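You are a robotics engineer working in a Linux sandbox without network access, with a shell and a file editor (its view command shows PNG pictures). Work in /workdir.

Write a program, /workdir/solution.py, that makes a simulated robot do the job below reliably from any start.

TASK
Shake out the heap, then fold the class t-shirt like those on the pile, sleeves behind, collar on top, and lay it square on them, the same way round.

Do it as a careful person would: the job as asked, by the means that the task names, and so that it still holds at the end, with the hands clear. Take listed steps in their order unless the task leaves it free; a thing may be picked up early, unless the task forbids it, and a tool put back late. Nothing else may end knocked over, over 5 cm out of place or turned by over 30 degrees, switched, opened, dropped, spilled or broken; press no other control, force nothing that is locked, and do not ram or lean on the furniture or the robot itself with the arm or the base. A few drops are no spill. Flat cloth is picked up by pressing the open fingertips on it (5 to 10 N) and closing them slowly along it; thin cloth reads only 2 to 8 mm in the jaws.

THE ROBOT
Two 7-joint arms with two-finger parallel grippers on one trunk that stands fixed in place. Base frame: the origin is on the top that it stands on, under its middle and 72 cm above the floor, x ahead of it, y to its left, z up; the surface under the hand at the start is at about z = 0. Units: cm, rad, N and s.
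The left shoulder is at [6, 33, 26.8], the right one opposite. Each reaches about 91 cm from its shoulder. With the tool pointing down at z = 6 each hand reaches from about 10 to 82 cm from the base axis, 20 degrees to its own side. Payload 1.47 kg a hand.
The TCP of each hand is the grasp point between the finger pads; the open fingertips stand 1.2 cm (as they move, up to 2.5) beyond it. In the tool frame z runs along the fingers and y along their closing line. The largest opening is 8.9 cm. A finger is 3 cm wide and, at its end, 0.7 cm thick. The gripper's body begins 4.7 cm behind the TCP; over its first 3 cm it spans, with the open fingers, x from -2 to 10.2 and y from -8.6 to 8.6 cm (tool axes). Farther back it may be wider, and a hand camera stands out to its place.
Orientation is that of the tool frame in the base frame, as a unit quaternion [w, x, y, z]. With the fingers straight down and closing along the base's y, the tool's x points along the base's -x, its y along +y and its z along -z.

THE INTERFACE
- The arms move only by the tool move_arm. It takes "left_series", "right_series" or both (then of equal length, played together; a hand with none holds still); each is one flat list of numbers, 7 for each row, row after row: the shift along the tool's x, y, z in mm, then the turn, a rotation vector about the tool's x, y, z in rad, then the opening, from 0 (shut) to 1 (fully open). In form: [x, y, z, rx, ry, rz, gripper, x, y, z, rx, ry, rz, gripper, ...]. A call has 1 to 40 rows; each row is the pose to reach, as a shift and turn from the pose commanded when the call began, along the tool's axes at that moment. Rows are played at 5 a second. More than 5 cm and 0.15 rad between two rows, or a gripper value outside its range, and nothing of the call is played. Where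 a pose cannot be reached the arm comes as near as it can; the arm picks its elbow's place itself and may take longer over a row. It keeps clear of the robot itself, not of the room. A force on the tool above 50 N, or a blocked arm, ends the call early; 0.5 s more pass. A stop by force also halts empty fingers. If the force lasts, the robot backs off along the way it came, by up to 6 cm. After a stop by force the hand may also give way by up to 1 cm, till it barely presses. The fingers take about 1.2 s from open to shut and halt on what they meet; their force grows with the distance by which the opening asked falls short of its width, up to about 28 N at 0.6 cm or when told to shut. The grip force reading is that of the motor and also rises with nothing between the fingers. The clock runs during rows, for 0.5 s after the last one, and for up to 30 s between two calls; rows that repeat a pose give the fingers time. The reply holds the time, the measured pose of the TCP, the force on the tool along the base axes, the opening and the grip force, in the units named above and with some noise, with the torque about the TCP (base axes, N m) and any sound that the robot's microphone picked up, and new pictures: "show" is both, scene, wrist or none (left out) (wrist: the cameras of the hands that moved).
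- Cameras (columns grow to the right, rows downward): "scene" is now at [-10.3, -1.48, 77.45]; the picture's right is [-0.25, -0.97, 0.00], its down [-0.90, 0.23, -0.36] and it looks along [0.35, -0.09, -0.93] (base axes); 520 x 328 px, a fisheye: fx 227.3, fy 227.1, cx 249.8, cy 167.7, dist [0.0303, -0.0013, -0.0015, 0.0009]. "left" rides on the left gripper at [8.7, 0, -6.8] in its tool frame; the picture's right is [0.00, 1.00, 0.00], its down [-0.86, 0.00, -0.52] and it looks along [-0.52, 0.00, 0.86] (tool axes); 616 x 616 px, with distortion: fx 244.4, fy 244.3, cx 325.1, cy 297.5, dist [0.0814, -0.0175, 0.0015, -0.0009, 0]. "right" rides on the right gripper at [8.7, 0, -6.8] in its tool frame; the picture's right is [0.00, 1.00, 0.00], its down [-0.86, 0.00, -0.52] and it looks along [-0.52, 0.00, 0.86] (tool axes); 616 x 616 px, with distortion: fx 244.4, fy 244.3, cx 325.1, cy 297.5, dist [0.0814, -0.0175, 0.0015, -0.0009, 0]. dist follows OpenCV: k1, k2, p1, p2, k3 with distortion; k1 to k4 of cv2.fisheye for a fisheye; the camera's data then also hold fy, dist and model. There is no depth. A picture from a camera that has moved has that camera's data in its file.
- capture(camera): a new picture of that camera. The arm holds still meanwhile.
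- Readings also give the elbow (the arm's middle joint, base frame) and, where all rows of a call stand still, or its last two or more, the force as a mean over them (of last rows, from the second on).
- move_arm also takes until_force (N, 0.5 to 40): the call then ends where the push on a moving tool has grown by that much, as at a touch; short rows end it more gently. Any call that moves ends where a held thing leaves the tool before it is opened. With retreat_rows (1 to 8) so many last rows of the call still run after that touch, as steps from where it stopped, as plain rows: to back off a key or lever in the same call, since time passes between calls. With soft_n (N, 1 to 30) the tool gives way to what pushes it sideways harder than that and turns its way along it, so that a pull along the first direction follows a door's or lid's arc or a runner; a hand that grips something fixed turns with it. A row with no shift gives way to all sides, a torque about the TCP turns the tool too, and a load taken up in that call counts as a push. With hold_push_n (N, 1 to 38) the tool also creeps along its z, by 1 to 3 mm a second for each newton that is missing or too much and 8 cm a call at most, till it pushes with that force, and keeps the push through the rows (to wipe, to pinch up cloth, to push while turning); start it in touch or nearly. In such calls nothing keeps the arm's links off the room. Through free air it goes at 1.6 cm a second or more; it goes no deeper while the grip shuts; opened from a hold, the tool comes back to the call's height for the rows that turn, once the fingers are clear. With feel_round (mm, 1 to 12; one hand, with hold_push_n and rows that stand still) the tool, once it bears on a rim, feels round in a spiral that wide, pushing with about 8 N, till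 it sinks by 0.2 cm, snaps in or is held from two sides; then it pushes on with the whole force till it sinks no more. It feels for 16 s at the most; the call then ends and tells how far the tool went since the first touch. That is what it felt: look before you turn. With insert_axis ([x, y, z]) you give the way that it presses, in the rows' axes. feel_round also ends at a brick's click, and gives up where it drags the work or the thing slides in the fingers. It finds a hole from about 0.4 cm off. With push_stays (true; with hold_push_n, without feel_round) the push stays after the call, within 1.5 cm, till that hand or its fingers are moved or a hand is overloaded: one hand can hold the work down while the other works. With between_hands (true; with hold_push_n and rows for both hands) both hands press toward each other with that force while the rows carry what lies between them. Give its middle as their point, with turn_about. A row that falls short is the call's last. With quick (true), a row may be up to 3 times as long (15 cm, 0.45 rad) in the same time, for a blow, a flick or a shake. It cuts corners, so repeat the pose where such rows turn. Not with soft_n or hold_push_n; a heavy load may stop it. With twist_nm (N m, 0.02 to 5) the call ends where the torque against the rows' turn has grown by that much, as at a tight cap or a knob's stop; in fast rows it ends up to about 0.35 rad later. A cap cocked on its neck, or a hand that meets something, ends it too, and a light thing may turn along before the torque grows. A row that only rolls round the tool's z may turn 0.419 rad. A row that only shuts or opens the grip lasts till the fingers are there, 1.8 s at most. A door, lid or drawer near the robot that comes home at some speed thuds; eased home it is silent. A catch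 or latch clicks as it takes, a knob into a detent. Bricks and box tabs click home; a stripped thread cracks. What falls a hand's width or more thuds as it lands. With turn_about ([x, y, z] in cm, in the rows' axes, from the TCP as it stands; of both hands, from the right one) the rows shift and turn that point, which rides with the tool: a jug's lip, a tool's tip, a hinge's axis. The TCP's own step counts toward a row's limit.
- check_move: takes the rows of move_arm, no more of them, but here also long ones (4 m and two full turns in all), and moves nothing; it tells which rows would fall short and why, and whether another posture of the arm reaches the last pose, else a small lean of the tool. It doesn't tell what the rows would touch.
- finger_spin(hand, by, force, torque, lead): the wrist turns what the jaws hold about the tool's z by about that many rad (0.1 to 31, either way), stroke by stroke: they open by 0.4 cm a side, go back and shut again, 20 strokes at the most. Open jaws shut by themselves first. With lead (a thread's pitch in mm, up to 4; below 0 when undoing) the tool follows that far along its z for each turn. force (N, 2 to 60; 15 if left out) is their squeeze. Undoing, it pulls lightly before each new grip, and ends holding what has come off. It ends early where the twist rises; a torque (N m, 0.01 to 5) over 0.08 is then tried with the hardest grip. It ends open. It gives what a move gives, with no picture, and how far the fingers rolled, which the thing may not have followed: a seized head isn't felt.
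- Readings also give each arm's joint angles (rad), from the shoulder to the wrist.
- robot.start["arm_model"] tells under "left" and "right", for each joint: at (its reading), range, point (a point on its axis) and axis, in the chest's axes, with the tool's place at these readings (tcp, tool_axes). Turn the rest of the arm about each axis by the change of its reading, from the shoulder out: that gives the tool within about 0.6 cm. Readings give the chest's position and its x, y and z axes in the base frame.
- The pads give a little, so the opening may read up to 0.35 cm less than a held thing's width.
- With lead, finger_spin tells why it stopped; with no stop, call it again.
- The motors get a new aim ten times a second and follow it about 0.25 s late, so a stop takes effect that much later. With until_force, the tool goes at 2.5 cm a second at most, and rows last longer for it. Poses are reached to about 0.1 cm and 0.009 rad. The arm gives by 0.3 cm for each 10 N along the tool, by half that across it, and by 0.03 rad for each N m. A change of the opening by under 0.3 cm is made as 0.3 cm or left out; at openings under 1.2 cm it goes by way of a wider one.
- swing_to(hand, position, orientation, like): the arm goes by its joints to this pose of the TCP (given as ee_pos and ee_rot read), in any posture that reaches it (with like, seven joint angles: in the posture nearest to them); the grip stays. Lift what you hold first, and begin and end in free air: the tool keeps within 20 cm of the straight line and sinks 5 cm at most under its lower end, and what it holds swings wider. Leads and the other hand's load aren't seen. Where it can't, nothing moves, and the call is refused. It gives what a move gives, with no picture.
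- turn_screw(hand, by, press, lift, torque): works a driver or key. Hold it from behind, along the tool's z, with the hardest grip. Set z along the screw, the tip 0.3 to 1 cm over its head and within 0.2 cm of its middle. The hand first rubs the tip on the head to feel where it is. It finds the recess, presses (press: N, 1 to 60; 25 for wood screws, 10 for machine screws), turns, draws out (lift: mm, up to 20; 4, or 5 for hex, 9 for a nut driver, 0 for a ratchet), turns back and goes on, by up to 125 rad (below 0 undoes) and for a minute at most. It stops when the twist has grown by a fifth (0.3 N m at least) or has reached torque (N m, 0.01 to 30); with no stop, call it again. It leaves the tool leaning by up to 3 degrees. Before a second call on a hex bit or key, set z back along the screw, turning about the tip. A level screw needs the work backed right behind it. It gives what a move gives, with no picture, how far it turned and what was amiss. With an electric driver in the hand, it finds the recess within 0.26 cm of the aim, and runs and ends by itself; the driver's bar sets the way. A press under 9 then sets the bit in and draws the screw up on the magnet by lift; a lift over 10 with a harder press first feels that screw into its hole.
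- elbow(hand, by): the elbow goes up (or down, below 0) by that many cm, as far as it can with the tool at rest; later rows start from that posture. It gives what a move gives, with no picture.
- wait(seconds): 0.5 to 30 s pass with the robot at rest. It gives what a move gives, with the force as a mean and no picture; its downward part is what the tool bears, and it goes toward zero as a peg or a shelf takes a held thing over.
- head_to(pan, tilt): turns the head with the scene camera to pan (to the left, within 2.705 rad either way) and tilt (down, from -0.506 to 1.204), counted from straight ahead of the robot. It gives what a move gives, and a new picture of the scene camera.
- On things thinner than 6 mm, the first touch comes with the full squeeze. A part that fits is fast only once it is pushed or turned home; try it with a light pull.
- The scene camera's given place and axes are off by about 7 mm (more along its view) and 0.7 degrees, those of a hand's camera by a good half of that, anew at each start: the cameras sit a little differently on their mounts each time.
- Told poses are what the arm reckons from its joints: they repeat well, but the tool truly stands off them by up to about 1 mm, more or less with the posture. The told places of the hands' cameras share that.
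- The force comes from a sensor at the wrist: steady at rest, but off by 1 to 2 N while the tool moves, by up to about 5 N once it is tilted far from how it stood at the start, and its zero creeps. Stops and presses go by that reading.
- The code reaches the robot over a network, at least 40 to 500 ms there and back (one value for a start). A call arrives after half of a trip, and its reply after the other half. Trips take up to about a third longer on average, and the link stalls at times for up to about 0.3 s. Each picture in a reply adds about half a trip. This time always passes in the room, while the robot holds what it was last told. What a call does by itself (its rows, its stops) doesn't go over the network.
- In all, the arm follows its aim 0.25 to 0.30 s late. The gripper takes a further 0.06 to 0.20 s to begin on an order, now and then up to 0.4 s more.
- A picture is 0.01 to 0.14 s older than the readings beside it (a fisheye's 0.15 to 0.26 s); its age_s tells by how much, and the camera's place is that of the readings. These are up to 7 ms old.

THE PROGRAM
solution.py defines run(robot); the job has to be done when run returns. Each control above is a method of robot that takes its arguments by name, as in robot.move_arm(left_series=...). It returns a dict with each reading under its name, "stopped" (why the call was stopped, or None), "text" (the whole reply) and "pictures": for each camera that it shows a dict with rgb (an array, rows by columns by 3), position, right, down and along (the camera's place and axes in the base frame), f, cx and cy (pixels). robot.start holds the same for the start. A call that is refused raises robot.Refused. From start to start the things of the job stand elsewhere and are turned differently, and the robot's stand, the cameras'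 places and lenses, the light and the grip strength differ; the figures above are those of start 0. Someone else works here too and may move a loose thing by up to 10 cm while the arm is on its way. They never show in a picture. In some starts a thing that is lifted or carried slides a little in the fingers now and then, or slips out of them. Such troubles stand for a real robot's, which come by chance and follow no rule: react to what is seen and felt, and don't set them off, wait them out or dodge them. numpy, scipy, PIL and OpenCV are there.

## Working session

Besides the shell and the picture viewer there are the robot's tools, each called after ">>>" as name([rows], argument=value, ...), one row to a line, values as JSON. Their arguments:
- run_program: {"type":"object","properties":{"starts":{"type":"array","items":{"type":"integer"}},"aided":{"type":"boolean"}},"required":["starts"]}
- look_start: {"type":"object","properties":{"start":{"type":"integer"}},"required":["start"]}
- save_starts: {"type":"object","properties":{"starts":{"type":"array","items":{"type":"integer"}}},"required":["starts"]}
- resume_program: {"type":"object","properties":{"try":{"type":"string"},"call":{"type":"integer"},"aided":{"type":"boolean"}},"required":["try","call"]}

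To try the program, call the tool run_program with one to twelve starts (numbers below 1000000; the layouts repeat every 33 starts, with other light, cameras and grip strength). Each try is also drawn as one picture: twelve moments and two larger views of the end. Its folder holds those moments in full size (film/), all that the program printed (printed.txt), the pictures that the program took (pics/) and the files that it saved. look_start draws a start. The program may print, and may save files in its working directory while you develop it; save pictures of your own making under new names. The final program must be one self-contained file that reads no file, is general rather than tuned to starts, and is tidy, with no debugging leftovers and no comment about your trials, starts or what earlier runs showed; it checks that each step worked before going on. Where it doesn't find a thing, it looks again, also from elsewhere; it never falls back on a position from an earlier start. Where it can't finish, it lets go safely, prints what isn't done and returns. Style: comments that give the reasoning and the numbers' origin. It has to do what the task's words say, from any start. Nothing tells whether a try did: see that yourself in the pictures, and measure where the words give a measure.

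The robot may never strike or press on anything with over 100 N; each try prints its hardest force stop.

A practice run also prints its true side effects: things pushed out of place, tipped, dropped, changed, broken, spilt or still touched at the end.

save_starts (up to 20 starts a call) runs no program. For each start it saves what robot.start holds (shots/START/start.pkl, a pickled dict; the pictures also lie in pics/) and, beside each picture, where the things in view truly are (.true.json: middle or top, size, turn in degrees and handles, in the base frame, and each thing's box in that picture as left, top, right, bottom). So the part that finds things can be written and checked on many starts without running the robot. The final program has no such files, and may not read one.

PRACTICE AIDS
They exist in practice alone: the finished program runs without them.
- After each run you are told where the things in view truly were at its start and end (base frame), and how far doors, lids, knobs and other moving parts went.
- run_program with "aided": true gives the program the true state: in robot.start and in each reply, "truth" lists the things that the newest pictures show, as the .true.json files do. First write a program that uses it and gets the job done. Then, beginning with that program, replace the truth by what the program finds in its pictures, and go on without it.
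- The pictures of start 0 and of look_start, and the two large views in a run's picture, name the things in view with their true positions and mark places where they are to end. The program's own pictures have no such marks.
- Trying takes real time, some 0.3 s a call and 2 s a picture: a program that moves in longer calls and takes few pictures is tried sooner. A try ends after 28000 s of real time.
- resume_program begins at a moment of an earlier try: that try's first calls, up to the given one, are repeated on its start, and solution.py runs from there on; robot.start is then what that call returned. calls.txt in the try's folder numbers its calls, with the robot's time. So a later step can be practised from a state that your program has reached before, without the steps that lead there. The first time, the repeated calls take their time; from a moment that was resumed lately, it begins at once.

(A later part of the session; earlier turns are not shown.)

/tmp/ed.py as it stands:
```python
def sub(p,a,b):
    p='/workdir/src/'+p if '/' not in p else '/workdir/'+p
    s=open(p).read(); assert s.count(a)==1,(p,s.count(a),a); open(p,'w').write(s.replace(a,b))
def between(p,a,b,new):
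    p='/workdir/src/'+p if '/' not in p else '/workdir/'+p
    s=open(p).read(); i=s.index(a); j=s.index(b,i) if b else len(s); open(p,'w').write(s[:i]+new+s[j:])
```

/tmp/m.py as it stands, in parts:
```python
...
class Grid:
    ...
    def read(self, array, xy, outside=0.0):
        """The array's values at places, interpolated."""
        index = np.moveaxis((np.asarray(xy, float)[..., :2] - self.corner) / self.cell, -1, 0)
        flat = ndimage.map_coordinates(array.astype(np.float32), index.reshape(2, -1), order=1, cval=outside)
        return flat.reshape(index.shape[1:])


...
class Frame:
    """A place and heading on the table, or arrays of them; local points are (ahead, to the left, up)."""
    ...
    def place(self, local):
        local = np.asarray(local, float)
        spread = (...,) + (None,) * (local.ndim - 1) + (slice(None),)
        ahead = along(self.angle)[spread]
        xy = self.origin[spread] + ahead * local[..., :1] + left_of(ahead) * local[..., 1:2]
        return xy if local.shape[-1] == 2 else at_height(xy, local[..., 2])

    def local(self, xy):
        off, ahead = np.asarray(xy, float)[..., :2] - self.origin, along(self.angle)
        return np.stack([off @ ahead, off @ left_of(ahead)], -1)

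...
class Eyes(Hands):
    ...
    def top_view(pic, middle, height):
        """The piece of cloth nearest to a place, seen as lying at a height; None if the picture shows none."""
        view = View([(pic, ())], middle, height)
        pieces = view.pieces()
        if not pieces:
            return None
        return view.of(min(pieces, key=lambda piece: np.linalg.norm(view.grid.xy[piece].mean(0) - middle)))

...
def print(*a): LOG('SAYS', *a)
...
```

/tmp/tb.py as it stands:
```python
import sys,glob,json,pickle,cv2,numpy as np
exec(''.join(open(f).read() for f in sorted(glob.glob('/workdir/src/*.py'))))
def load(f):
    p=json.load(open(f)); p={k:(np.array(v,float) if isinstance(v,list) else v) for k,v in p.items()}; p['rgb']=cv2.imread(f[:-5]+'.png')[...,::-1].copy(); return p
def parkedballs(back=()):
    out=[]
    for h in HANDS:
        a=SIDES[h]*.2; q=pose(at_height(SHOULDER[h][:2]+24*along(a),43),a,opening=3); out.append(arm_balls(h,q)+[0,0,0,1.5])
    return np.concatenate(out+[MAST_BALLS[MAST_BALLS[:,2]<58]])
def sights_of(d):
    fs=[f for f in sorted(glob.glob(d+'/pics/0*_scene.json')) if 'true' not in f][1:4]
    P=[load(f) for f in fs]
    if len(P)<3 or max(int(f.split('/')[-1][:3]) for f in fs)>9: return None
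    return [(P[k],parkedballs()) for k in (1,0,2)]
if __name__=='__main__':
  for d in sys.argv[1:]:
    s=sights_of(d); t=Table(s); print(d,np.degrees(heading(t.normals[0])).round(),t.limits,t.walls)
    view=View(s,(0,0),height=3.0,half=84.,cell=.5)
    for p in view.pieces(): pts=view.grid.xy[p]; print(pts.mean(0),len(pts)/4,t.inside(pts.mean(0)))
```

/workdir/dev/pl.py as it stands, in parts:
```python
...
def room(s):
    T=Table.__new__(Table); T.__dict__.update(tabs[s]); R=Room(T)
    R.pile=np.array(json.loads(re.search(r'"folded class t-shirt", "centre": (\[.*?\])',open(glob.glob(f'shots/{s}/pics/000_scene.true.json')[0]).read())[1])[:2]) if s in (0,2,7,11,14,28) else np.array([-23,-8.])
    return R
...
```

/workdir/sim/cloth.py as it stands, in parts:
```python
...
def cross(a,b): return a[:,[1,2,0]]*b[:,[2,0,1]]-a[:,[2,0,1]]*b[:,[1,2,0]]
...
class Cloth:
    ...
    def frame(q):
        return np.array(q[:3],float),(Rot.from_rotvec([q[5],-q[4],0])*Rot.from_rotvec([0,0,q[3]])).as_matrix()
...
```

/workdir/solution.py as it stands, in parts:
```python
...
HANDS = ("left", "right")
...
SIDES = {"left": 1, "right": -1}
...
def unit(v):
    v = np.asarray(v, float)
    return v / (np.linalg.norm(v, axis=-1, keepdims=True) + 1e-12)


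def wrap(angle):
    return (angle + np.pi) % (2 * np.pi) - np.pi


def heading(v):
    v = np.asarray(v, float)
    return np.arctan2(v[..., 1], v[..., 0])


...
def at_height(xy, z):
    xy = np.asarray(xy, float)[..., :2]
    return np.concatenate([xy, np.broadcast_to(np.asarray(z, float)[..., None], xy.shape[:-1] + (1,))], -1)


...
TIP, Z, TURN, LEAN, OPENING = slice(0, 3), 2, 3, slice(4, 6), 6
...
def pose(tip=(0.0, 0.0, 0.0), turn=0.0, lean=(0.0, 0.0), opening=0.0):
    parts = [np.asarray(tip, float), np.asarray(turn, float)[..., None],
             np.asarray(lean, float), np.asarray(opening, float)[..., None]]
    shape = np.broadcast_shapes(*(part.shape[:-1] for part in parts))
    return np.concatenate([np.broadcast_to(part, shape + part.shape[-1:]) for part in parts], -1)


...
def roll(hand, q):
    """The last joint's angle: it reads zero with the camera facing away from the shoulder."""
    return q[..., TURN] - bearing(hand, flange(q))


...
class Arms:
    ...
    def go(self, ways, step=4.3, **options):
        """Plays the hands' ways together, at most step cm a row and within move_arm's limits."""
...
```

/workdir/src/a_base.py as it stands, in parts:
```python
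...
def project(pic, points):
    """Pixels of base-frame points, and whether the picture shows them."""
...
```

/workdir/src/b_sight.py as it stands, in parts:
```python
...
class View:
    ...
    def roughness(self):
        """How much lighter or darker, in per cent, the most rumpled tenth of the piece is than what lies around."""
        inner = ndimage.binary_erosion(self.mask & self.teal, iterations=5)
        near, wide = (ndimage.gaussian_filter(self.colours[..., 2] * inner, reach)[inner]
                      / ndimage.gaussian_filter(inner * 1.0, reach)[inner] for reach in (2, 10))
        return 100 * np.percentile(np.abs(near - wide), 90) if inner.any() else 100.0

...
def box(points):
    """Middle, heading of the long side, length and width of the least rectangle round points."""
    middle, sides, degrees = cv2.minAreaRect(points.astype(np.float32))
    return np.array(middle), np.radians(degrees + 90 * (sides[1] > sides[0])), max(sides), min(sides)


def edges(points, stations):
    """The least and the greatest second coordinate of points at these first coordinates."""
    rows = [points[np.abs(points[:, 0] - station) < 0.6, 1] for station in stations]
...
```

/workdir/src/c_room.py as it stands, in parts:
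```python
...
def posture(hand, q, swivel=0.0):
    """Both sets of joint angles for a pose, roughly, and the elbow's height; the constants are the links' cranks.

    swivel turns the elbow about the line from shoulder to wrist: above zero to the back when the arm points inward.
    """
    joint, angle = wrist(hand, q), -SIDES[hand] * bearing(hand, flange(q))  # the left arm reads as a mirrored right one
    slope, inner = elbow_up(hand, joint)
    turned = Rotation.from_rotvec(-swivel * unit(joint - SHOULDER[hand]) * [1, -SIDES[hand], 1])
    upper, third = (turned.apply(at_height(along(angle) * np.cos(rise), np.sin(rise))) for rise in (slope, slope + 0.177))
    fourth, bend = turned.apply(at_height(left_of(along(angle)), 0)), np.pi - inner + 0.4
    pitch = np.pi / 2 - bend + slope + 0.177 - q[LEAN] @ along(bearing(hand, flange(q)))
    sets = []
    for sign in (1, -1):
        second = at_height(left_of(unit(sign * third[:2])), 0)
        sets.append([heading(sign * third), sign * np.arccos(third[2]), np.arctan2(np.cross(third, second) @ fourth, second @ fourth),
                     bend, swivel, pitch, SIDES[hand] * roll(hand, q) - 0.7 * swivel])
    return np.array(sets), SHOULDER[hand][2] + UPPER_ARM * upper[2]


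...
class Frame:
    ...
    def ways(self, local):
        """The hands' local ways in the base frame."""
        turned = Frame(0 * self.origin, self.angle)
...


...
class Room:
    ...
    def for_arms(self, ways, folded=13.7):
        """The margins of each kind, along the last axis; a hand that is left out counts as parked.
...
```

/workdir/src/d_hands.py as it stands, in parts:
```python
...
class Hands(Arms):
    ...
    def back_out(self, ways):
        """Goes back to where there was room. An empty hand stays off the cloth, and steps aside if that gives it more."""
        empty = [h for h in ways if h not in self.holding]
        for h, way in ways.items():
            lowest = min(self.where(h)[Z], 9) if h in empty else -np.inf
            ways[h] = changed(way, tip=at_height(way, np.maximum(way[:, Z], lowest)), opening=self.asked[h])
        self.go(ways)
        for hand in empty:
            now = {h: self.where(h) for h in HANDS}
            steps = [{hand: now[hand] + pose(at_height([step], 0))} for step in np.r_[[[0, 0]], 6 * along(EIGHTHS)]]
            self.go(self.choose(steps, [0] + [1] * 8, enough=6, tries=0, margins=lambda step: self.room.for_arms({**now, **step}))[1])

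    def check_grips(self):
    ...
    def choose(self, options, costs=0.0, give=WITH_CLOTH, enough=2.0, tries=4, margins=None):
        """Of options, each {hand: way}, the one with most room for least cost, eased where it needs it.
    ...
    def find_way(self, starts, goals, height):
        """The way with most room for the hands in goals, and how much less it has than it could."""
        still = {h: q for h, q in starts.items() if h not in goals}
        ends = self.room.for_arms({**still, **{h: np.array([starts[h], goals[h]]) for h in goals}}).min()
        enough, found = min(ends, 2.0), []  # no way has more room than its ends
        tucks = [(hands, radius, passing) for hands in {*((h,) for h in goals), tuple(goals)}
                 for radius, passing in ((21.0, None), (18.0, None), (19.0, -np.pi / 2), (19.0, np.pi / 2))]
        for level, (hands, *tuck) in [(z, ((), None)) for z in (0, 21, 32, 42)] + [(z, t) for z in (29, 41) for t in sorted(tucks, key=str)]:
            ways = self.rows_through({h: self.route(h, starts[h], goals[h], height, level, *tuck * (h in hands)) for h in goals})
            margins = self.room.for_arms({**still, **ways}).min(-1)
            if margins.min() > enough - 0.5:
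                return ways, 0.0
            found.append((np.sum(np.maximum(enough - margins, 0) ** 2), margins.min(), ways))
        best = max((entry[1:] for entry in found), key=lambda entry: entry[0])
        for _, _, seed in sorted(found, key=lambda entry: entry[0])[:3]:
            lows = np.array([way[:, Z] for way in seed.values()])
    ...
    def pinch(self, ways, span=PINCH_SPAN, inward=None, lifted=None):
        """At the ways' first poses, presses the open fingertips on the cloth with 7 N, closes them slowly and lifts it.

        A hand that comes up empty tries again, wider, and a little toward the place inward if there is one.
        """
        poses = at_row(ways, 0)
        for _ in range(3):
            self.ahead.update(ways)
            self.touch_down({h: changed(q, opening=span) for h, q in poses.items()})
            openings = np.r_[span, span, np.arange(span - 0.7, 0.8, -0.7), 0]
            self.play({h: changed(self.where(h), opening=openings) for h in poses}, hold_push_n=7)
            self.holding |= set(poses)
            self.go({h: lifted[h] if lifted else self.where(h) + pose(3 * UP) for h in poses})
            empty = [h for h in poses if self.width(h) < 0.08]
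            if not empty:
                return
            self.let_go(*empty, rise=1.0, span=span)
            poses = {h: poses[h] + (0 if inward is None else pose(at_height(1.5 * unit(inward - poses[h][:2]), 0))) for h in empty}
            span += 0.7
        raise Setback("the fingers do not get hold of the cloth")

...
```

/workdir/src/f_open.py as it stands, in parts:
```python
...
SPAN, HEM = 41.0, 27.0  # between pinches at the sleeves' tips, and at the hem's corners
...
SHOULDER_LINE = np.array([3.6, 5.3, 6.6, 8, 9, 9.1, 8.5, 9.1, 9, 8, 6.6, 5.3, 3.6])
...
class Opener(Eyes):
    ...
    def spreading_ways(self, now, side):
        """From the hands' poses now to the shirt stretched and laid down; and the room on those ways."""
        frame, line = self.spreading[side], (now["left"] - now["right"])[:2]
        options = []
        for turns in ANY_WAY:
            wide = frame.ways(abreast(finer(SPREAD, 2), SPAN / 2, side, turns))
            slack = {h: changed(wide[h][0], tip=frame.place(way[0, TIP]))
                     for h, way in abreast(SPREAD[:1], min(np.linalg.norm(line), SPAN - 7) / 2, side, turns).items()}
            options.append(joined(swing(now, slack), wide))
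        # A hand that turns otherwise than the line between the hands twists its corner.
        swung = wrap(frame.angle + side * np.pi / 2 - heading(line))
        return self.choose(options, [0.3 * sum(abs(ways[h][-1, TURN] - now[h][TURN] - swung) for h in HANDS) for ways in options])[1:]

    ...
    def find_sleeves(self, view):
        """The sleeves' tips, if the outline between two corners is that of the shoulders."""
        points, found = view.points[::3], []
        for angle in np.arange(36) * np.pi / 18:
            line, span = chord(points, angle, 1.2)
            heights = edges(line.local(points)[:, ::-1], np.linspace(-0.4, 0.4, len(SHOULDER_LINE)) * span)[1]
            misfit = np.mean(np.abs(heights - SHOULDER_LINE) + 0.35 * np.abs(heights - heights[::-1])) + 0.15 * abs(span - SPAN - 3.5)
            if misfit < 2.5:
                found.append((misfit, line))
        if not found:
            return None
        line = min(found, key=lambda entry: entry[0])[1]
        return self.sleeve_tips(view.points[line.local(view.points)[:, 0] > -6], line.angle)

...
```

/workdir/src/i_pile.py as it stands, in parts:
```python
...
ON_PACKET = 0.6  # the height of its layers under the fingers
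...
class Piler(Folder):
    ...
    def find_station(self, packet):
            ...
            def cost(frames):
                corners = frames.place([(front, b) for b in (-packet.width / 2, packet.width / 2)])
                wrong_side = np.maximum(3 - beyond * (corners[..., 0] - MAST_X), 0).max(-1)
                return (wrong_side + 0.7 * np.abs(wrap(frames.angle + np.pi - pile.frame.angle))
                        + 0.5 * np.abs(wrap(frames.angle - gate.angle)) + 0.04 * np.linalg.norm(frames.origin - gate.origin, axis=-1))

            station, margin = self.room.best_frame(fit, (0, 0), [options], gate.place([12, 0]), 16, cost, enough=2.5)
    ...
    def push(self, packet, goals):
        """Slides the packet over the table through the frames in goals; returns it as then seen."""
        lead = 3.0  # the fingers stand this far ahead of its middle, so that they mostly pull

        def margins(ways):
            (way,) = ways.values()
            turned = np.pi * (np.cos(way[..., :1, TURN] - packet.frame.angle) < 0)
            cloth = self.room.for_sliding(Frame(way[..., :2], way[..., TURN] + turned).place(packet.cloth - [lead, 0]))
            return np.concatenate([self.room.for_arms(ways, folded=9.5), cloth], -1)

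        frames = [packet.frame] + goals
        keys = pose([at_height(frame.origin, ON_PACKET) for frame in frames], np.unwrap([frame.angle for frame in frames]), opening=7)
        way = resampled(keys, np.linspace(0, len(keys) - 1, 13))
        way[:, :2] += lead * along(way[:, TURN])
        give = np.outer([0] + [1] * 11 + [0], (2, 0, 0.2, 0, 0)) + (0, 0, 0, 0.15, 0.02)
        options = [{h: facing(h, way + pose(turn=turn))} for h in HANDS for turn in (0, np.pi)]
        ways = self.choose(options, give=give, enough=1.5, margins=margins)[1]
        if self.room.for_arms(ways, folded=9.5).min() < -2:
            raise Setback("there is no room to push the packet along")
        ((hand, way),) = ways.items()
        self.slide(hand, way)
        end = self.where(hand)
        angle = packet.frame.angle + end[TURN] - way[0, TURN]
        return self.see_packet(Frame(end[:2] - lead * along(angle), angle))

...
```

```bash
cd /workdir; cat > /tmp/e3.py <<'P'
import sys; sys.path.insert(0,'/tmp')
from ed import *
sub('c_room.py','''        sets.append([heading(sign * third), sign * np.arccos(third[2]), np.arctan2(np.cross(third, second) @ fourth, second @ fourth),
                     bend, swivel, pitch, SIDES[hand] * roll(hand, q) - 0.7 * swivel])''','''        twist = np.arctan2(np.cross(third, second) @ fourth, second @ fourth)
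        sets.append([heading(sign * third), sign * np.arccos(third[2]), twist, bend, swivel, pitch,
                     SIDES[hand] * roll(hand, q) - 0.7 * swivel])''')
sub('d_hands.py','''            self.go(self.choose(steps, [0] + [1] * 8, enough=6, tries=0, margins=lambda step: self.room.for_arms({**now, **step}))[1])''','''            self.go(self.choose(steps, [0] + [1] * 8, enough=6, tries=0,
                                margins=lambda step: self.room.for_arms({**now, **step}))[1])''')
sub('d_hands.py','''        for level, (hands, *tuck) in [(z, ((), None)) for z in (0, 21, 32, 42)] + [(z, t) for z in (29, 41) for t in sorted(tucks, key=str)]:''','''        direct = [(z, ((), None)) for z in (0, 21, 32, 42)]
        for level, (hands, *tuck) in direct + [(z, t) for z in (29, 41) for t in sorted(tucks, key=str)]:''')
sub('d_hands.py','''            poses = {h: poses[h] + (0 if inward is None else pose(at_height(1.5 * unit(inward - poses[h][:2]), 0))) for h in empty}''','''            poses = {h: poses[h] + (0 if inward is None else pose(at_height(1.5 * unit(inward - poses[h][:2]), 0)))
                     for h in empty}''')
sub('f_open.py','''        return self.choose(options, [0.3 * sum(abs(ways[h][-1, TURN] - now[h][TURN] - swung) for h in HANDS) for ways in options])[1:]''','''        twists = [sum(abs(ways[h][-1, TURN] - now[h][TURN] - swung) for h in HANDS) for ways in options]
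        return self.choose(options, 0.3 * np.array(twists))[1:]''')
sub('f_open.py','''            misfit = np.mean(np.abs(heights - SHOULDER_LINE) + 0.35 * np.abs(heights - heights[::-1])) + 0.15 * abs(span - SPAN - 3.5)''','''            misfit = (np.mean(np.abs(heights - SHOULDER_LINE) + 0.35 * np.abs(heights - heights[::-1]))
                      + 0.15 * abs(span - SPAN - 3.5))''')
sub('i_pile.py','''                        + 0.5 * np.abs(wrap(frames.angle - gate.angle)) + 0.04 * np.linalg.norm(frames.origin - gate.origin, axis=-1))''','''                        + 0.5 * np.abs(wrap(frames.angle - gate.angle))
                        + 0.04 * np.linalg.norm(frames.origin - gate.origin, axis=-1))''')
sub('i_pile.py','''        keys = pose([at_height(frame.origin, ON_PACKET) for frame in frames], np.unwrap([frame.angle for frame in frames]), opening=7)''','''        angles = np.unwrap([frame.angle for frame in frames])
        keys = pose([at_height(frame.origin, ON_PACKET) for frame in frames], angles, opening=7)''')
P
python3 /tmp/e3.py; cat src/*.py dev/dbg.py > solution.py; time (MV="T=400" W=260 sh dev/mocks.sh 8 17 2 28); cat src/*.py > solution.py; rm -rf old/src033; cp -r src old/src033; python3 -m py_compile solution.py
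```

```text
== 8 bf 1: -2.2 -1: -2.0;bf 1: -1.2 -1: -1.0;final L-1: 34,16 -117 L1: 16,-23 45 S-1: 35,-17 138 S1: 17,-17 51; sleeves -1; hem [1]; station -5.0,16.2 171; T3 lr 42 1.1 0.10;SAYS At 338 s: the folded shirt is not of the pile's size.; hem [1]; station -5.0,16.2 171; 273 t=594.3 c=30]
== 17 bf 1: -1.7 -1: -1.4;bf 1: -2.6 -1: -0.3;final L-1: 32,21 -111 L1: 16,-17 48 S-1: 37,15 -141 S1: 20,19 -66; sleeves -1; hem [1]; station -19.6,-28.2 -150; T3 lr 38 1.1 0.12;SAYS At 346 s: the folded shirt is not of the pile's size.; hem [1]; station -19.6,-28.2 267 t=603.1 c=34]
== 2 bf 1: 0.6 -1: -0.5;bf 1: 2.7 -1: 2.8;final L1: -54,17 -15 L-1: -17,1 153 S-1: -20,5 141 S1: -50,19 -6; sleeves -1; hem [1]; station 9.2,11.9 -12; T3 lr 18 0.9 0.08;SAYS At 322 s: the folded shirt is not of the pile's size.; hem [1]; station 9.2,11.9 -12; T3 lr 260 t=565.3 c=30]
== 28 bf 1: 0.9 -1: -0.2;bf 1: 3.0 -1: 3.4;final L1: -54,16 -12 L-1: -18,1 153 S-1: -20,5 141 S1: -50,19 -6; sleeves -1; hem [1]; station 10.6,11.9 -6; T3 lr 3 1.0 0.07;SAYS At 324 s: the folded shirt is not of the pile's size.; hem [1]; station 10.6,11.9 -6; T3 lr  259 t=568.2 c=33]
real	1m8.098s
user	2m4.123s
sys	0m3.399s
```

>>> run_program(starts=[206,215,221,226,229,207,212,230,200,218,224,211])

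```text
start 206: the program ran to its end; ended at 448 s after 208 calls; force stops 0; side effects: none; picture: runs/033_start206/film.png
truly, at the start (base frame, cm): teal class t-shirt middle [18.1, 14.7, 3.2], its own corners (two of the hem, then the upper outer ends) [[12.9, 20.7, 0.1], [18.0, 15.4, 0.1], [13.4, 4.7, 0.1], [20.8, 23.8, 0.1]], the middle of its top edge [21.5, 6.7, 0.5], 21% lying open
truly, at the end (base frame, cm): teal class t-shirt middle [-24.4, -10.1, 7.8], its own corners (two of the hem, then the upper outer ends) [[-16.7, -6.9, 7.2], [-21.5, -15.0, 6.9], [-17.6, -8.3, 8.4], [-17.8, -13.9, 6.4]], the middle of its top edge [-11.9, -12.8, 6.4], 30% lying open; folded class t-shirt middle [-22.9, -9.5, 5.2], turned -103.0 degrees

start 215: the program ran to its end; ended at 433 s after 184 calls; force stops 0; side effects: none; picture: runs/033_start215/film.png
truly, at the start (base frame, cm): teal class t-shirt middle [17.2, 8.6, 3.2], its own corners (two of the hem, then the upper outer ends) [[11.1, 13.7, 0.1], [16.9, 9.3, 0.1], [14.1, -2.0, 0.1], [18.4, 18.0, 0.1]], the middle of its top edge [21.8, 1.2, 0.5], 21% lying open
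truly, at the end (base frame, cm): teal class t-shirt middle [-29.4, -4.0, 8.0], its own corners (two of the hem, then the upper outer ends) [[-24.1, -4.9, 6.6], [-24.4, -7.8, 7.9], [-24.2, -4.6, 7.3], [-26.5, -6.3, 6.5]], the middle of its top edge [-17.2, -7.0, 6.4], 27% lying open

start 221: the program ran to its end; ended at 529 s after 231 calls; force stops 0; side effects: none; picture: runs/033_start221/film.png
truly, at the start (base frame, cm): teal class t-shirt middle [19.4, -0.5, 3.2], its own corners (two of the hem, then the upper outer ends) [[13.8, 5.2, 0.1], [19.2, 0.2, 0.1], [15.1, -10.7, 0.1], [21.6, 8.7, 0.1]], the middle of its top edge [23.1, -8.4, 0.5], 21% lying open
truly, at the end (base frame, cm): teal class t-shirt middle [-25.7, -14.9, 7.9], its own corners (two of the hem, then the upper outer ends) [[-18.1, -17.4, 6.9], [-22.6, -20.2, 6.4], [-24.0, -20.0, 7.9], [-22.1, -17.2, 7.4]], the middle of its top edge [-15.3, -21.6, 6.4], 27% lying open; folded class t-shirt middle [-23.9, -15.3, 5.2], turned -126.0 degrees; folded class t-shirt middle [-23.3, -15.2, 3.1], turned -125.0 degrees

start 226: the program ran to its end; ended at 432 s after 188 calls; force stops 0; side effects: none; picture: runs/033_start226/film.png
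truly, at the start (base frame, cm): teal class t-shirt middle [38.0, -44.2, 3.2], its own corners (two of the hem, then the upper outer ends) [[43.9, -38.9, 0.1], [38.7, -44.0, 0.1], [28.0, -39.5, 0.1], [47.1, -46.8, 0.1]], the middle of its top edge [30.0, -47.6, 0.5], 21% lying open; folded class t-shirt middle [25.8, -6.6, 5.2], turned 113.0 degrees; folded class t-shirt middle [25.9, -6.5, 3.1], turned 114.0 degrees; folded class t-shirt middle [25.5, -6.4, 1.0], turned 113.0 degrees
truly, at the end (base frame, cm): teal class t-shirt middle [27.7, -6.5, 7.9], its own corners (two of the hem, then the upper outer ends) [[23.0, -12.4, 6.9], [20.8, -1.2, 7.0], [22.8, -6.9, 7.8], [22.0, -6.6, 7.1]], the middle of its top edge [16.0, -12.1, 6.4], 29% lying open
truly, parts that move: flags drawer slides from 0 (shut) to 220 (open) mm: 0 at the start, 0 to 0 on the way, 0 at the end; candles drawer slides from 0 (shut) to 220 (open) mm: 0 at the start, 0 to 0 on the way, 0 at the end
At 317 s: the folded shirt has cloth sticking out.

start 229: the program ran to its end; ended at 472 s after 202 calls; force stops 0; side effects: none; picture: runs/033_start229/film.png
truly, at the start (base frame, cm): teal class t-shirt middle [23.2, 0.5, 3.2], its own corners (two of the hem, then the upper outer ends) [[16.1, 4.1, 0.1], [22.8, 1.2, 0.1], [22.6, -10.5, 0.1], [22.3, 9.9, 0.1]], the middle of its top edge [29.4, -5.6, 0.5], 21% lying open
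truly, at the end (base frame, cm): teal class t-shirt middle [-22.4, -13.7, 7.8], its own corners (two of the hem, then the upper outer ends) [[-15.4, -15.5, 6.6], [-21.1, -19.9, 8.0], [-20.1, -18.2, 6.8], [-17.5, -12.9, 9.1]], the middle of its top edge [-14.8, -23.8, 6.4], 28% lying open; folded class t-shirt middle [-21.1, -14.1, 5.2], turned -136.0 degrees; folded class t-shirt middle [-21.0, -14.3, 3.1], turned -135.0 degrees

start 207: the program ran to its end; ended at 438 s after 194 calls; force stops 0; side effects: none; picture: runs/033_start207/film.png
truly, at the start (base frame, cm): teal class t-shirt middle [16.9, 7.4, 3.2], its own corners (two of the hem, then the upper outer ends) [[10.5, 12.1, 0.1], [16.6, 8.1, 0.1], [14.4, -3.4, 0.1], [17.5, 16.8, 0.1]], the middle of its top edge [21.9, 0.3, 0.5], 21% lying open
truly, at the end (base frame, cm): teal class t-shirt middle [-21.5, -7.9, 7.8], its own corners (two of the hem, then the upper outer ends) [[-15.2, -8.8, 6.6], [-19.4, -11.9, 7.1], [-19.3, -13.6, 6.4], [-16.4, -11.4, 7.2]], the middle of its top edge [-12.5, -17.2, 5.8], 29% lying open; folded class t-shirt middle [-20.0, -7.4, 5.2], turned -129.0 degrees

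start 212: the program ran to its end; ended at 443 s after 178 calls; force stops 0; side effects: none; picture: runs/033_start212/film.png
truly, at the start (base frame, cm): teal class t-shirt middle [41.9, -47.0, 3.2], its own corners (two of the hem, then the upper outer ends) [[48.0, -42.0, 0.1], [42.6, -46.9, 0.1], [32.1, -41.9, 0.1], [50.9, -50.0, 0.1]], the middle of its top edge [33.8, -50.1, 0.5], 21% lying open; folded class t-shirt middle [30.4, -9.6, 5.2], turned 134.0 degrees; folded class t-shirt middle [30.2, -9.7, 3.1], turned 135.0 degrees; folded class t-shirt middle [29.7, -9.6, 1.0], turned 133.0 degrees
truly, at the end (base frame, cm): teal class t-shirt middle [32.2, -9.4, 7.9], its own corners (two of the hem, then the upper outer ends) [[29.4, -17.8, 6.4], [27.6, -12.0, 6.5], [28.0, -15.1, 6.5], [32.0, -13.0, 8.8]], the middle of its top edge [23.3, -17.7, 6.4], 28% lying open
truly, parts that move: flags drawer slides from 0 (shut) to 220 (open) mm: 0 at the start, 0 to 0 on the way, 0 at the end; candles drawer slides from 0 (shut) to 220 (open) mm: 0 at the start, 0 to 0 on the way, 0 at the end

start 230: the program ran to its end; ended at 521 s after 234 calls; force stops 0; side effects: none; picture: runs/033_start230/film.png
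truly, at the start (base frame, cm): teal class t-shirt middle [26.5, 10.6, 3.2], its own corners (two of the hem, then the upper outer ends) [[22.5, 17.4, 0.1], [26.5, 11.3, 0.1], [20.0, 1.6, 0.1], [30.8, 19.0, 0.1]], the middle of its top edge [28.3, 2.1, 0.5], 20% lying open
truly, at the end (base frame, cm): teal class t-shirt middle [-23.9, -8.2, 7.9], its own corners (two of the hem, then the upper outer ends) [[-16.7, -7.2, 8.5], [-20.0, -14.1, 7.2], [-19.6, -9.6, 8.4], [-21.6, -10.9, 7.9]], the middle of its top edge [-13.9, -14.5, 6.7], 28% lying open; folded class t-shirt middle [-22.5, -9.1, 5.2], turned -124.0 degrees

start 200: the program ran to its end; ended at 852 s after 365 calls; force stops 0; side effects: none; picture: runs/033_start200/film.png
truly, at the start (base frame, cm): teal class t-shirt middle [39.4, -45.1, 3.2], its own corners (two of the hem, then the upper outer ends) [[43.9, -38.6, 0.1], [40.1, -44.8, 0.1], [28.5, -42.9, 0.1], [48.8, -45.5, 0.1]], the middle of its top edge [32.4, -50.3, 0.5], 21% lying open; folded class t-shirt middle [29.7, -10.8, 5.2], turned 143.0 degrees; folded class t-shirt middle [29.9, -11.3, 3.1], turned 143.0 degrees; folded class t-shirt middle [29.3, -11.4, 1.0], turned 142.0 degrees
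truly, at the end (base frame, cm): teal class t-shirt middle [31.4, -9.6, 7.8], its own corners (two of the hem, then the upper outer ends) [[28.8, -15.4, 6.5], [25.9, -12.2, 7.9], [29.8, -15.1, 8.4], [27.9, -12.8, 6.3]], the middle of its top edge [23.7, -19.6, 6.6], 27% lying open
truly, parts that move: flags drawer slides from 0 (shut) to 220 (open) mm: 0 at the start, 0 to 0 on the way, 0 at the end; candles drawer slides from 0 (shut) to 220 (open) mm: 0 at the start, 0 to 0 on the way, 0 at the end
At 333 s: the folded shirt is not square.

start 218: the program ran to its end; ended at 735 s after 321 calls; force stops 0; side effects: none; picture: runs/033_start218/film.png
truly, at the start (base frame, cm): teal class t-shirt middle [22.9, 18.4, 3.2], its own corners (two of the hem, then the upper outer ends) [[16.9, 23.6, 0.1], [22.7, 19.2, 0.1], [19.7, 7.9, 0.1], [24.2, 27.8, 0.1]], the middle of its top edge [27.4, 11.0, 0.5], 21% lying open
truly, at the end (base frame, cm): teal class t-shirt middle [-23.9, -9.3, 8.1], its own corners (two of the hem, then the upper outer ends) [[-18.9, -10.9, 7.1], [-22.7, -15.5, 6.9], [-21.0, -15.8, 6.3], [-20.4, -13.5, 6.8]], the middle of its top edge [-14.3, -17.8, 6.6], 27% lying open; folded class t-shirt middle [-21.9, -10.2, 5.2], turned -137.0 degrees
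At 232 s: the cloth is not in the left hand.

start 224: the program ran to its end; ended at 1071 s after 424 calls; force stops 0; side effects: none; picture: runs/033_start224/film.png
truly, at the start (base frame, cm): teal class t-shirt middle [22.2, 17.9, 3.2], its own corners (two of the hem, then the upper outer ends) [[17.2, 24.1, 0.1], [22.1, 18.7, 0.1], [17.0, 8.1, 0.1], [25.3, 26.9, 0.1]], the middle of its top edge [25.2, 9.8, 0.5], 21% lying open
truly, at the end (base frame, cm): teal class t-shirt middle [-26.1, -2.2, 7.8], its own corners (two of the hem, then the upper outer ends) [[-18.2, 0.0, 6.7], [-24.3, -7.3, 6.7], [-18.9, -2.0, 8.6], [-21.9, -5.6, 6.3]], the middle of its top edge [-14.7, -7.0, 5.1], 29% lying open
At 610 s: the cloth is not in the right hand.

start 211: the program ran to its end; ended at 657 s after 279 calls; force stops 0; side effects: none; picture: runs/033_start211/film.png
truly, at the start (base frame, cm): teal class t-shirt middle [29.5, 9.0, 3.2], its own corners (two of the hem, then the upper outer ends) [[26.2, 16.2, 0.1], [29.6, 9.7, 0.1], [22.1, 0.8, 0.1], [34.7, 16.9, 0.1]], the middle of its top edge [30.5, 0.3, 0.5], 21% lying open
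truly, at the end (base frame, cm): teal class t-shirt middle [-22.8, -9.7, 7.8], its own corners (two of the hem, then the upper outer ends) [[-14.8, -10.6, 7.3], [-20.8, -14.8, 6.5], [-20.4, -13.9, 7.1], [-16.8, -12.5, 7.4]], the middle of its top edge [-12.2, -16.1, 6.2], 29% lying open; folded class t-shirt middle [-22.0, -9.8, 5.2], turned -122.0 degrees
```

```bash
cd /workdir; cat /tmp/op.py; ls runs/033_start206 runs/033_start206/film; ls runs/033_start206/pics | tail -5; tail -3 runs/033_start206/calls.txt | cut -c1-200
```

```text
import sys,re,os; sys.path.insert(0,'/tmp')
from tb import *
for d in sorted(glob.glob('runs/027_*')+glob.glob('runs/029_*')):
    L=open(d+'/log.txt').read(); n=L.count('ONPILE')
    if not n: continue
    p=[eval(x) for x in re.findall(r'^pile (\S+) (\S+) (\S+)',L,re.M)[-1]]; fr=Frame(p[0],np.radians(p[1])); H=p[2][2]
    fs=[f for f in sorted(glob.glob(d+'/pics/*.json'),key=lambda f:int(os.path.basename(f).split('_')[0])) if 'true' not in f and 'scene' not in f][-n:]
    for f,e in zip(fs,re.findall(r'END corners (\S+) own (\S+) neck (\S+)',L)):
        pic=load(f); level=H+1.6; v=Eyes.top_view(pic,fr.origin,level); eye=fr.local(pic['position']); loc=fr.local(v.points)
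        loc=eye+(loc-eye)*(1+.06*loc[:,:1]/(pic['position'][2]-level))
        T=np.r_[np.reshape(eval(e[0]),(-1,2)),np.reshape(eval(e[1]),(-1,2)),[eval(e[2])]]
        lo,hi=np.percentile(loc,[.5,99.5],axis=0)
        bk,ft=edges(loc[:,::-1],np.linspace(-3,3,7)+(lo[1]+hi[1])/2)
        print(d[5:],'max',np.r_[loc.max(0),-loc.min(0)].round(1),'pct',np.r_[hi,-lo].round(1),'T',np.r_[T.max(0),-T.min(0)].round(1),'LW',np.ptp(loc,axis=0).round(1),(hi-lo).round(1),np.ptp(T,axis=0).round(1),'fill %.2f'%(len(loc)/16/np.prod(hi-lo)),'neck %.1f/%.1f'%(ft.min(),T[-1,0]),'r%.0f'%v.roughness())
runs/033_start206:
calls.txt
film
film.png
pics
printed.txt
solution.py

runs/033_start206/film:
00_0s.png
01_17s.png
02_36s.png
03_73s.png
04_100s.png
05_129s.png
06_160s.png
07_199s.png
08_252s.png
09_316s.png
10_371s.png
11_448s.png
192_right.png
211_left.json
211_left.png
242_right.json
242_right.png
206 442.2 s elbow
207 446.1 s swing_to
208 448.1 s move_arm
```

View /workdir/runs/033_start206/film.png

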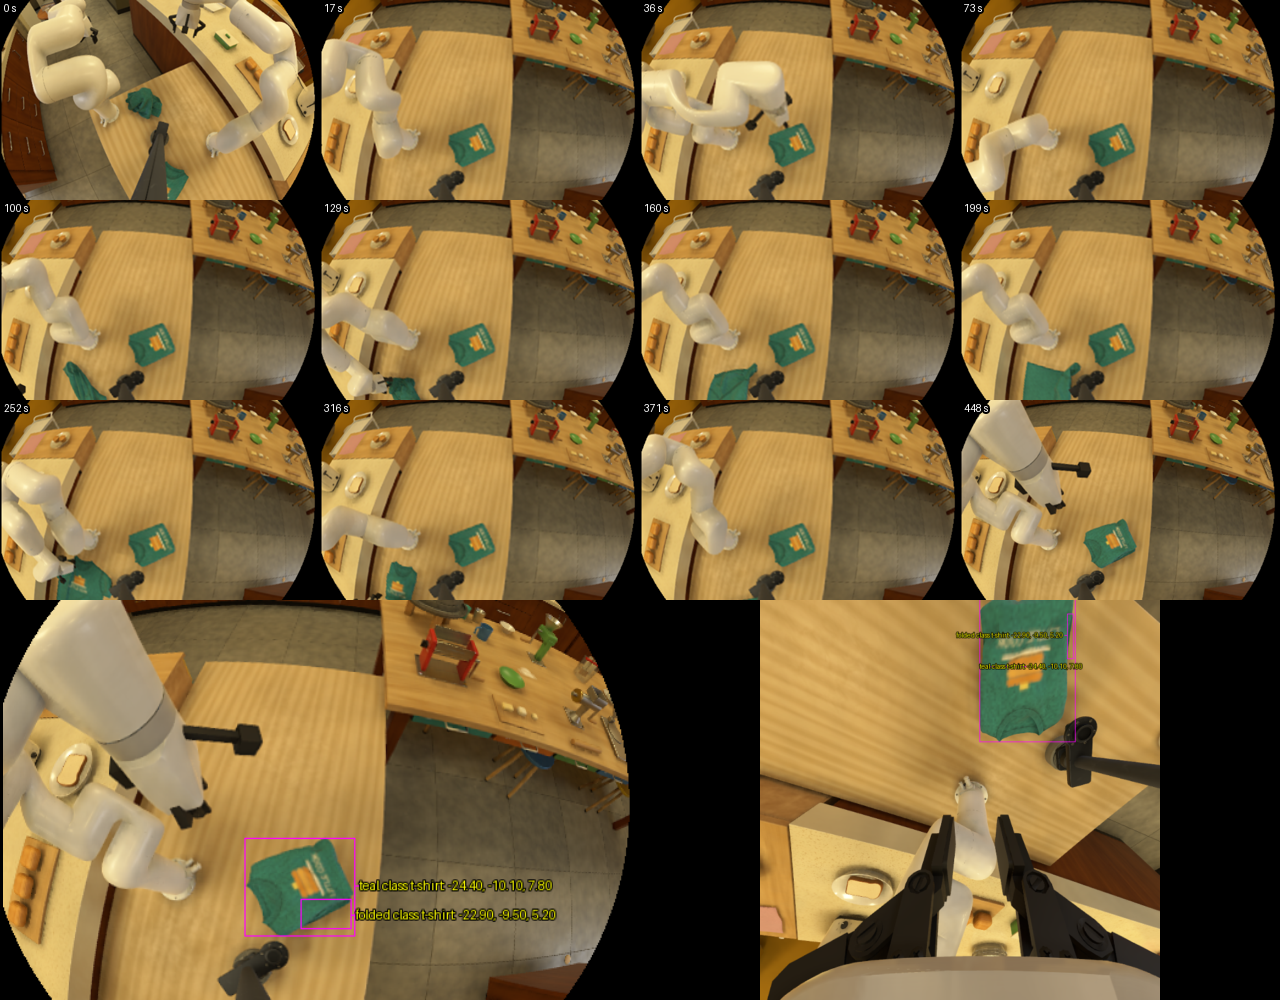

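```bash
cd /workdir; cat > /tmp/fin.py <<'P'
import sys,re,os; sys.path.insert(0,'/tmp')
from tb import *
run=sys.argv[1]; D=eval(open(sys.argv[2]).read())
tiles=[]
for s,(pile,mid,neck) in D.items():
    fs=[f for f in sorted(glob.glob(f'runs/{run}_start{s}/pics/*.json'),key=lambda f:int(os.path.basename(f).split('_')[0])) if 'true' not in f and 'scene' not in f]
    fr=Frame(pile[:2],np.radians(pile[2]+90)); pic=load(fs[-1]); level=7.85
    v=Eyes.top_view(pic,fr.origin,level); eye=fr.local(pic['position']); loc=fr.local(v.points)
    loc=eye+(loc-eye)*(1+.06*loc[:,:1]/(pic['position'][2]-level))
    lo,hi=np.percentile(loc,[.5,99.5],axis=0)
    print(s,'edges vs pile (collar,left | fold,right)',(hi-[11.45,9.45]).round(1),(-lo-[11.45,9.45]).round(1),'LW',(hi-lo).round(1),'w',np.diff(edges(loc,[-9,-4.5,0,4,7]),axis=0).round(1)[0],'true mid',fr.local(mid).round(1),'neck',fr.local(neck).round(1),'rough %.0f'%v.roughness())
    g=np.arange(-16,16,.1); l=np.stack(np.meshgrid(-g,-g,indexing='ij'),-1)
    px,_=project(pic,at_height(fr.place(l),level-.06*l[...,0])); im=cv2.remap(pic['rgb'][...,::-1].copy(),px[...,0].astype('f4'),px[...,1].astype('f4'),cv2.INTER_CUBIC)
    im=np.clip(im*1.3,0,255).astype('u1')
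    P=lambda a,b:(int((16-b)*10),int((16-a)*10))
    cv2.rectangle(im,P(11.45,9.45),P(-11.45,-9.45),(0,0,255),1); cv2.circle(im,P(*fr.local(neck)),3,(255,0,255),-1)
    cv2.putText(im,str(s),(4,16),0,.55,(0,0,0),2); tiles.append(im)
tiles+=[tiles[0]*0]*(-len(tiles)%4)
cv2.imwrite('v/a.png',np.vstack([np.hstack(tiles[i:i+4]) for i in range(0,len(tiles),4)]))
P
grep -h '^pile ' runs/*_start17/log.txt runs/*_start50/log.txt runs/*_start191/log.txt 2>/dev/null | head; grep -l "folded" shots/17/pics/*.true.json; grep -o "17:([^)]*)" dev/mock.py; grep -o "26:([^)]*)" dev/mock.py
cat > /tmp/d033.txt <<'P'
{206:((-22.9,-9.5,-103),(-24.4,-10.1),(-11.9,-12.8)),
215:((-27.6,-4.0,-105),(-29.4,-4.0),(-17.2,-7.0)),
221:((-23.9,-15.3,-126),(-25.7,-14.9),(-15.3,-21.6)),
226:((25.8,-6.6,113),(27.7,-6.5),(16.0,-12.1)),
229:((-21.1,-14.1,-136),(-22.4,-13.7),(-14.8,-23.8)),
207:((-20.0,-7.4,-129),(-21.5,-7.9),(-12.5,-17.2)),
212:((30.4,-9.6,134),(32.2,-9.4),(23.3,-17.7)),
230:((-22.5,-9.1,-124),(-23.9,-8.2),(-13.9,-14.5)),
200:((29.7,-10.8,143),(31.4,-9.6),(23.7,-19.6)),
218:((-21.9,-10.2,-137),(-23.9,-9.3),(-14.3,-17.8)),
224:((-25.9,-2.2,-117.3),(-26.1,-2.2),(-14.7,-7.0)),
211:((-22.0,-9.8,-122),(-22.8,-9.7),(-12.2,-16.1))}
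P
python3 - <<'P'
import sys,os; sys.path.insert(0,'/tmp')
from tb import *
for s,m in ((215,(-28,-4)),(224,(-26,-2)),(206,(-23,-9.5)),(211,(-22,-10))):
    fs=[f for f in sorted(glob.glob(f'/workdir/runs/033_start{s}/pics/*.json'),key=lambda f:int(os.path.basename(f).split('_')[0])) if 'true' not in f and 'scene' not in f]
    for f in fs[-2:-1]:
        v=Eyes.top_view(load(f),np.array(m,float),6.25); c,a,l,w=box(v.points); print(s,os.path.basename(f),c.round(1),round(np.degrees(a)),round(l,1),round(w,1))
P
python3 /tmp/fin.py 033 /tmp/d033.txt
```

```text
pile -28.2,-3.6 -16.7 21.2,17.7,5.8
pile -26.3,-2.0 -27.6 21.3,17.7,5.9
pile -25.9,-2.2 -27.3 21.1,17.4,5.9
215 199_left.json [-17.4  -4.4] 90 17.8 6.8
224 452_right.json [-24.2  -8.1] 31 23.7 14.7
206 211_left.json [-15.6  -9. ] 90 20.0 7.8
211 290_left.json [-12.6  -8.4] 90 19.2 7.8
206 edges vs pile (collar,left | fold,right) [-0.1 -0.8] [0.4 1.3] LW [23.2 19.4] w [16.5 17.4 18.9 20.2 20.1] true mid [-1.3 -0.9] neck [11.5 -0.7] rough 5
215 edges vs pile (collar,left | fold,right) [-0.3 -1.3] [-0.3  0.4] LW [22.3 18. ] w [16.1 16.4 17.8 18.4 18.7] true mid [-1.7 -0.5] neck [10.8 -0.2] rough 6
221 edges vs pile (collar,left | fold,right) [-0.9 -1. ] [ 0.  -0.8] LW [22.1 17. ] w [15.6 15.7 17.1 16.8 16.8] true mid [-1.7 -0.7] neck [10.7 -0. ] rough 6
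226 edges vs pile (collar,left | fold,right) [-0.4  0.4] [-0.6 -0.9] LW [21.9 18.5] w [16.6 17.7 18.4 18.7 18.7] true mid [-1.8  0.7] neck [11.2  1.2] rough 7
229 edges vs pile (collar,left | fold,right) [-0.9 -1.1] [-0.5 -0.7] LW [21.5 17.1] w [15.4 15.6 17.  17.3 17.4] true mid [-1.2 -0.7] neck [11.4 -2.2] rough 6
207 edges vs pile (collar,left | fold,right) [-0.2 -1.7] [-0.1  1. ] LW [22.7 18.2] w [15.7 16.3 17.7 18.5 19. ] true mid [-0.9 -1.3] neck [12.  -2.9] rough 6
212 edges vs pile (collar,left | fold,right) [-0.5  0.3] [ 0.4 -0.7] LW [22.8 18.5] w [15.1 16.1 18.2 18.9 19. ] true mid [-1.4  1.1] neck [10.7  0.9] rough 5
230 edges vs pile (collar,left | fold,right) [-1.1 -0.8] [-0.2 -0.8] LW [21.6 17.3] w [15.7 16.5 17.4 17.9 17.4] true mid [-1.7 -0. ] neck [10.1  0.3] rough 6
200 edges vs pile (collar,left | fold,right) [-0.6 -0.4] [-0.4 -1.9] LW [21.9 16.6] w [14.8 16.1 16.5 16.8 16.9] true mid [-2.   0.6] neck [10.6  0.5] rough 6
218 edges vs pile (collar,left | fold,right) [-0.2 -0.1] [0.4 0. ] LW [23.  18.8] w [15.5 16.5 18.3 19.3 19.4] true mid [-2.  -0.8] neck [10.7  0.4] rough 7
224 edges vs pile (collar,left | fold,right) [ 0.2 -0.6] [-1.1  0.4] LW [22.  18.6] w [15.4 16.4 18.  19.3 19. ] true mid [-0.2 -0.1] neck [12.2  0.9] rough 5
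211 edges vs pile (collar,left | fold,right) [-0.3 -0.4] [-0.8 -0.4] LW [21.7 18.1] w [15.5 16.1 17.7 18.7 18.4] true mid [-0.7 -0.3] neck [11.6 -0.1] rough 6
```

```bash
cd /workdir; sed -i 's/215:((-27.6,-4.0,-105)/215:((-28.2,-3.6,-106.7)/' /tmp/d033.txt; python3 /tmp/fin.py 033 /tmp/d033.txt | sed -n 2p
```

```text
215 edges vs pile (collar,left | fold,right) [ 0.5 -1.4] [-0.9  0.5] LW [22.5 18. ] w [16.1 16.5 17.6 18.3 18.7] true mid [-1.  -0.7] neck [11.5 -0.1] rough 6
```

View /workdir/v/a.png

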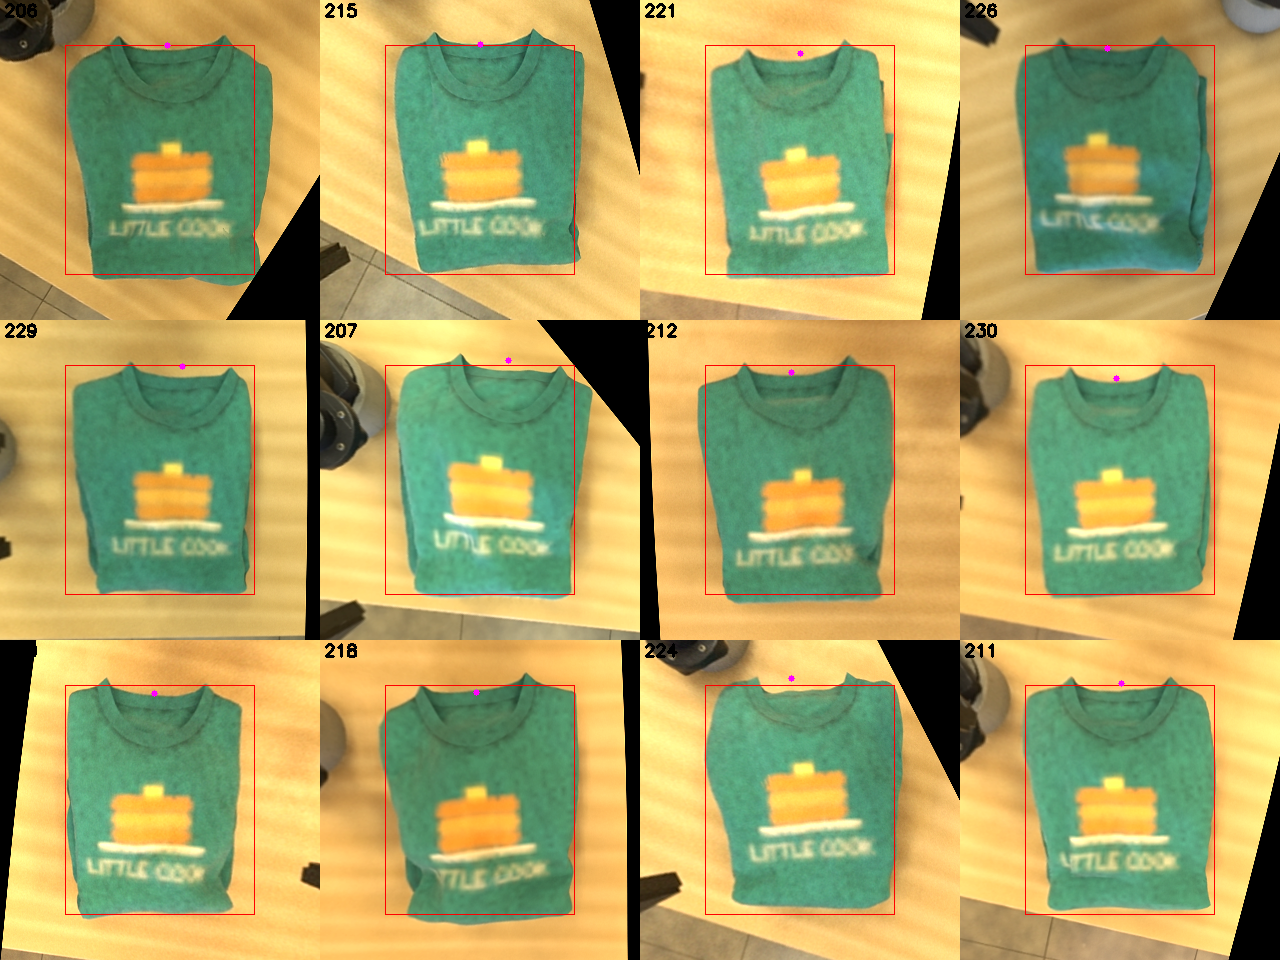

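```bash
cd /workdir; cat > /tmp/seq.py <<'P'
import sys,re,os; sys.path.insert(0,'/tmp')
from tb import *
rows=[]
for s in sys.argv[2:]:
    fs=[f for f in sorted(glob.glob(f'runs/{sys.argv[1]}_start{s}/pics/*.json'),key=lambda f:int(os.path.basename(f).split('_')[0])) if 'true' not in f and 'scene' not in f][2:]
    t=[]
    for f in fs:
        pic=load(f); mid=pic['position'][:2]-4*unit(-pic['down'][:2])
        if pic['along'][2]>-.5: continue
        g=np.arange(-32,32,.5); l=mid+np.stack(np.meshgrid(-g,-g,indexing='ij'),-1); px,seen=project(pic,at_height(l,.8))
        im=cv2.remap(cv2.blur(pic['rgb'][...,::-1].copy(),(3,3)),px[...,0].astype('f4'),px[...,1].astype('f4'),cv2.INTER_LINEAR); im[~seen]=0
        cv2.putText(im,f"{s}:{os.path.basename(f).split('_')[0]}",(2,11),0,.38,(255,255,255),1); t.append(im)
    t+=[t[0]*0]*(-len(t)%12); rows+=[np.hstack(t[i:i+12]) for i in range(0,len(t),12)]
cv2.imwrite('v/a.jpg',np.vstack(rows))
P
python3 /tmp/seq.py 033 218 224 200 226; awk '$2>200 && $2<240' runs/033_start218/calls.txt | tr '\n' ';'; echo; awk '$2>575 && $2<620' runs/033_start224/calls.txt | tr '\n' ';'
```

```text
91 201.7 s move_arm;92 203.2 s elbow;93 205.3 s move_arm;94 207.8 s move_arm;95 207.9 s capture;96 211.8 s move_arm;97 212.9 s elbow;98 214.2 s move_arm;99 221.8 s move_arm;100 222.7 s move_arm;101 227.4 s move_arm;102 229.7 s move_arm;103 231.5 s move_arm;104 236.0 s move_arm;105 239.1 s move_arm;
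223 575.6 s move_arm;224 576.8 s elbow;225 579.2 s move_arm;226 580.5 s elbow;227 582.5 s move_arm;228 582.6 s capture;229 585.9 s elbow;230 588.8 s move_arm;231 590.1 s elbow;232 591.5 s move_arm;233 603.9 s move_arm;234 604.8 s move_arm;235 609.6 s move_arm;236 611.1 s elbow;237 615.1 s move_arm;238 618.1 s move_arm;
```

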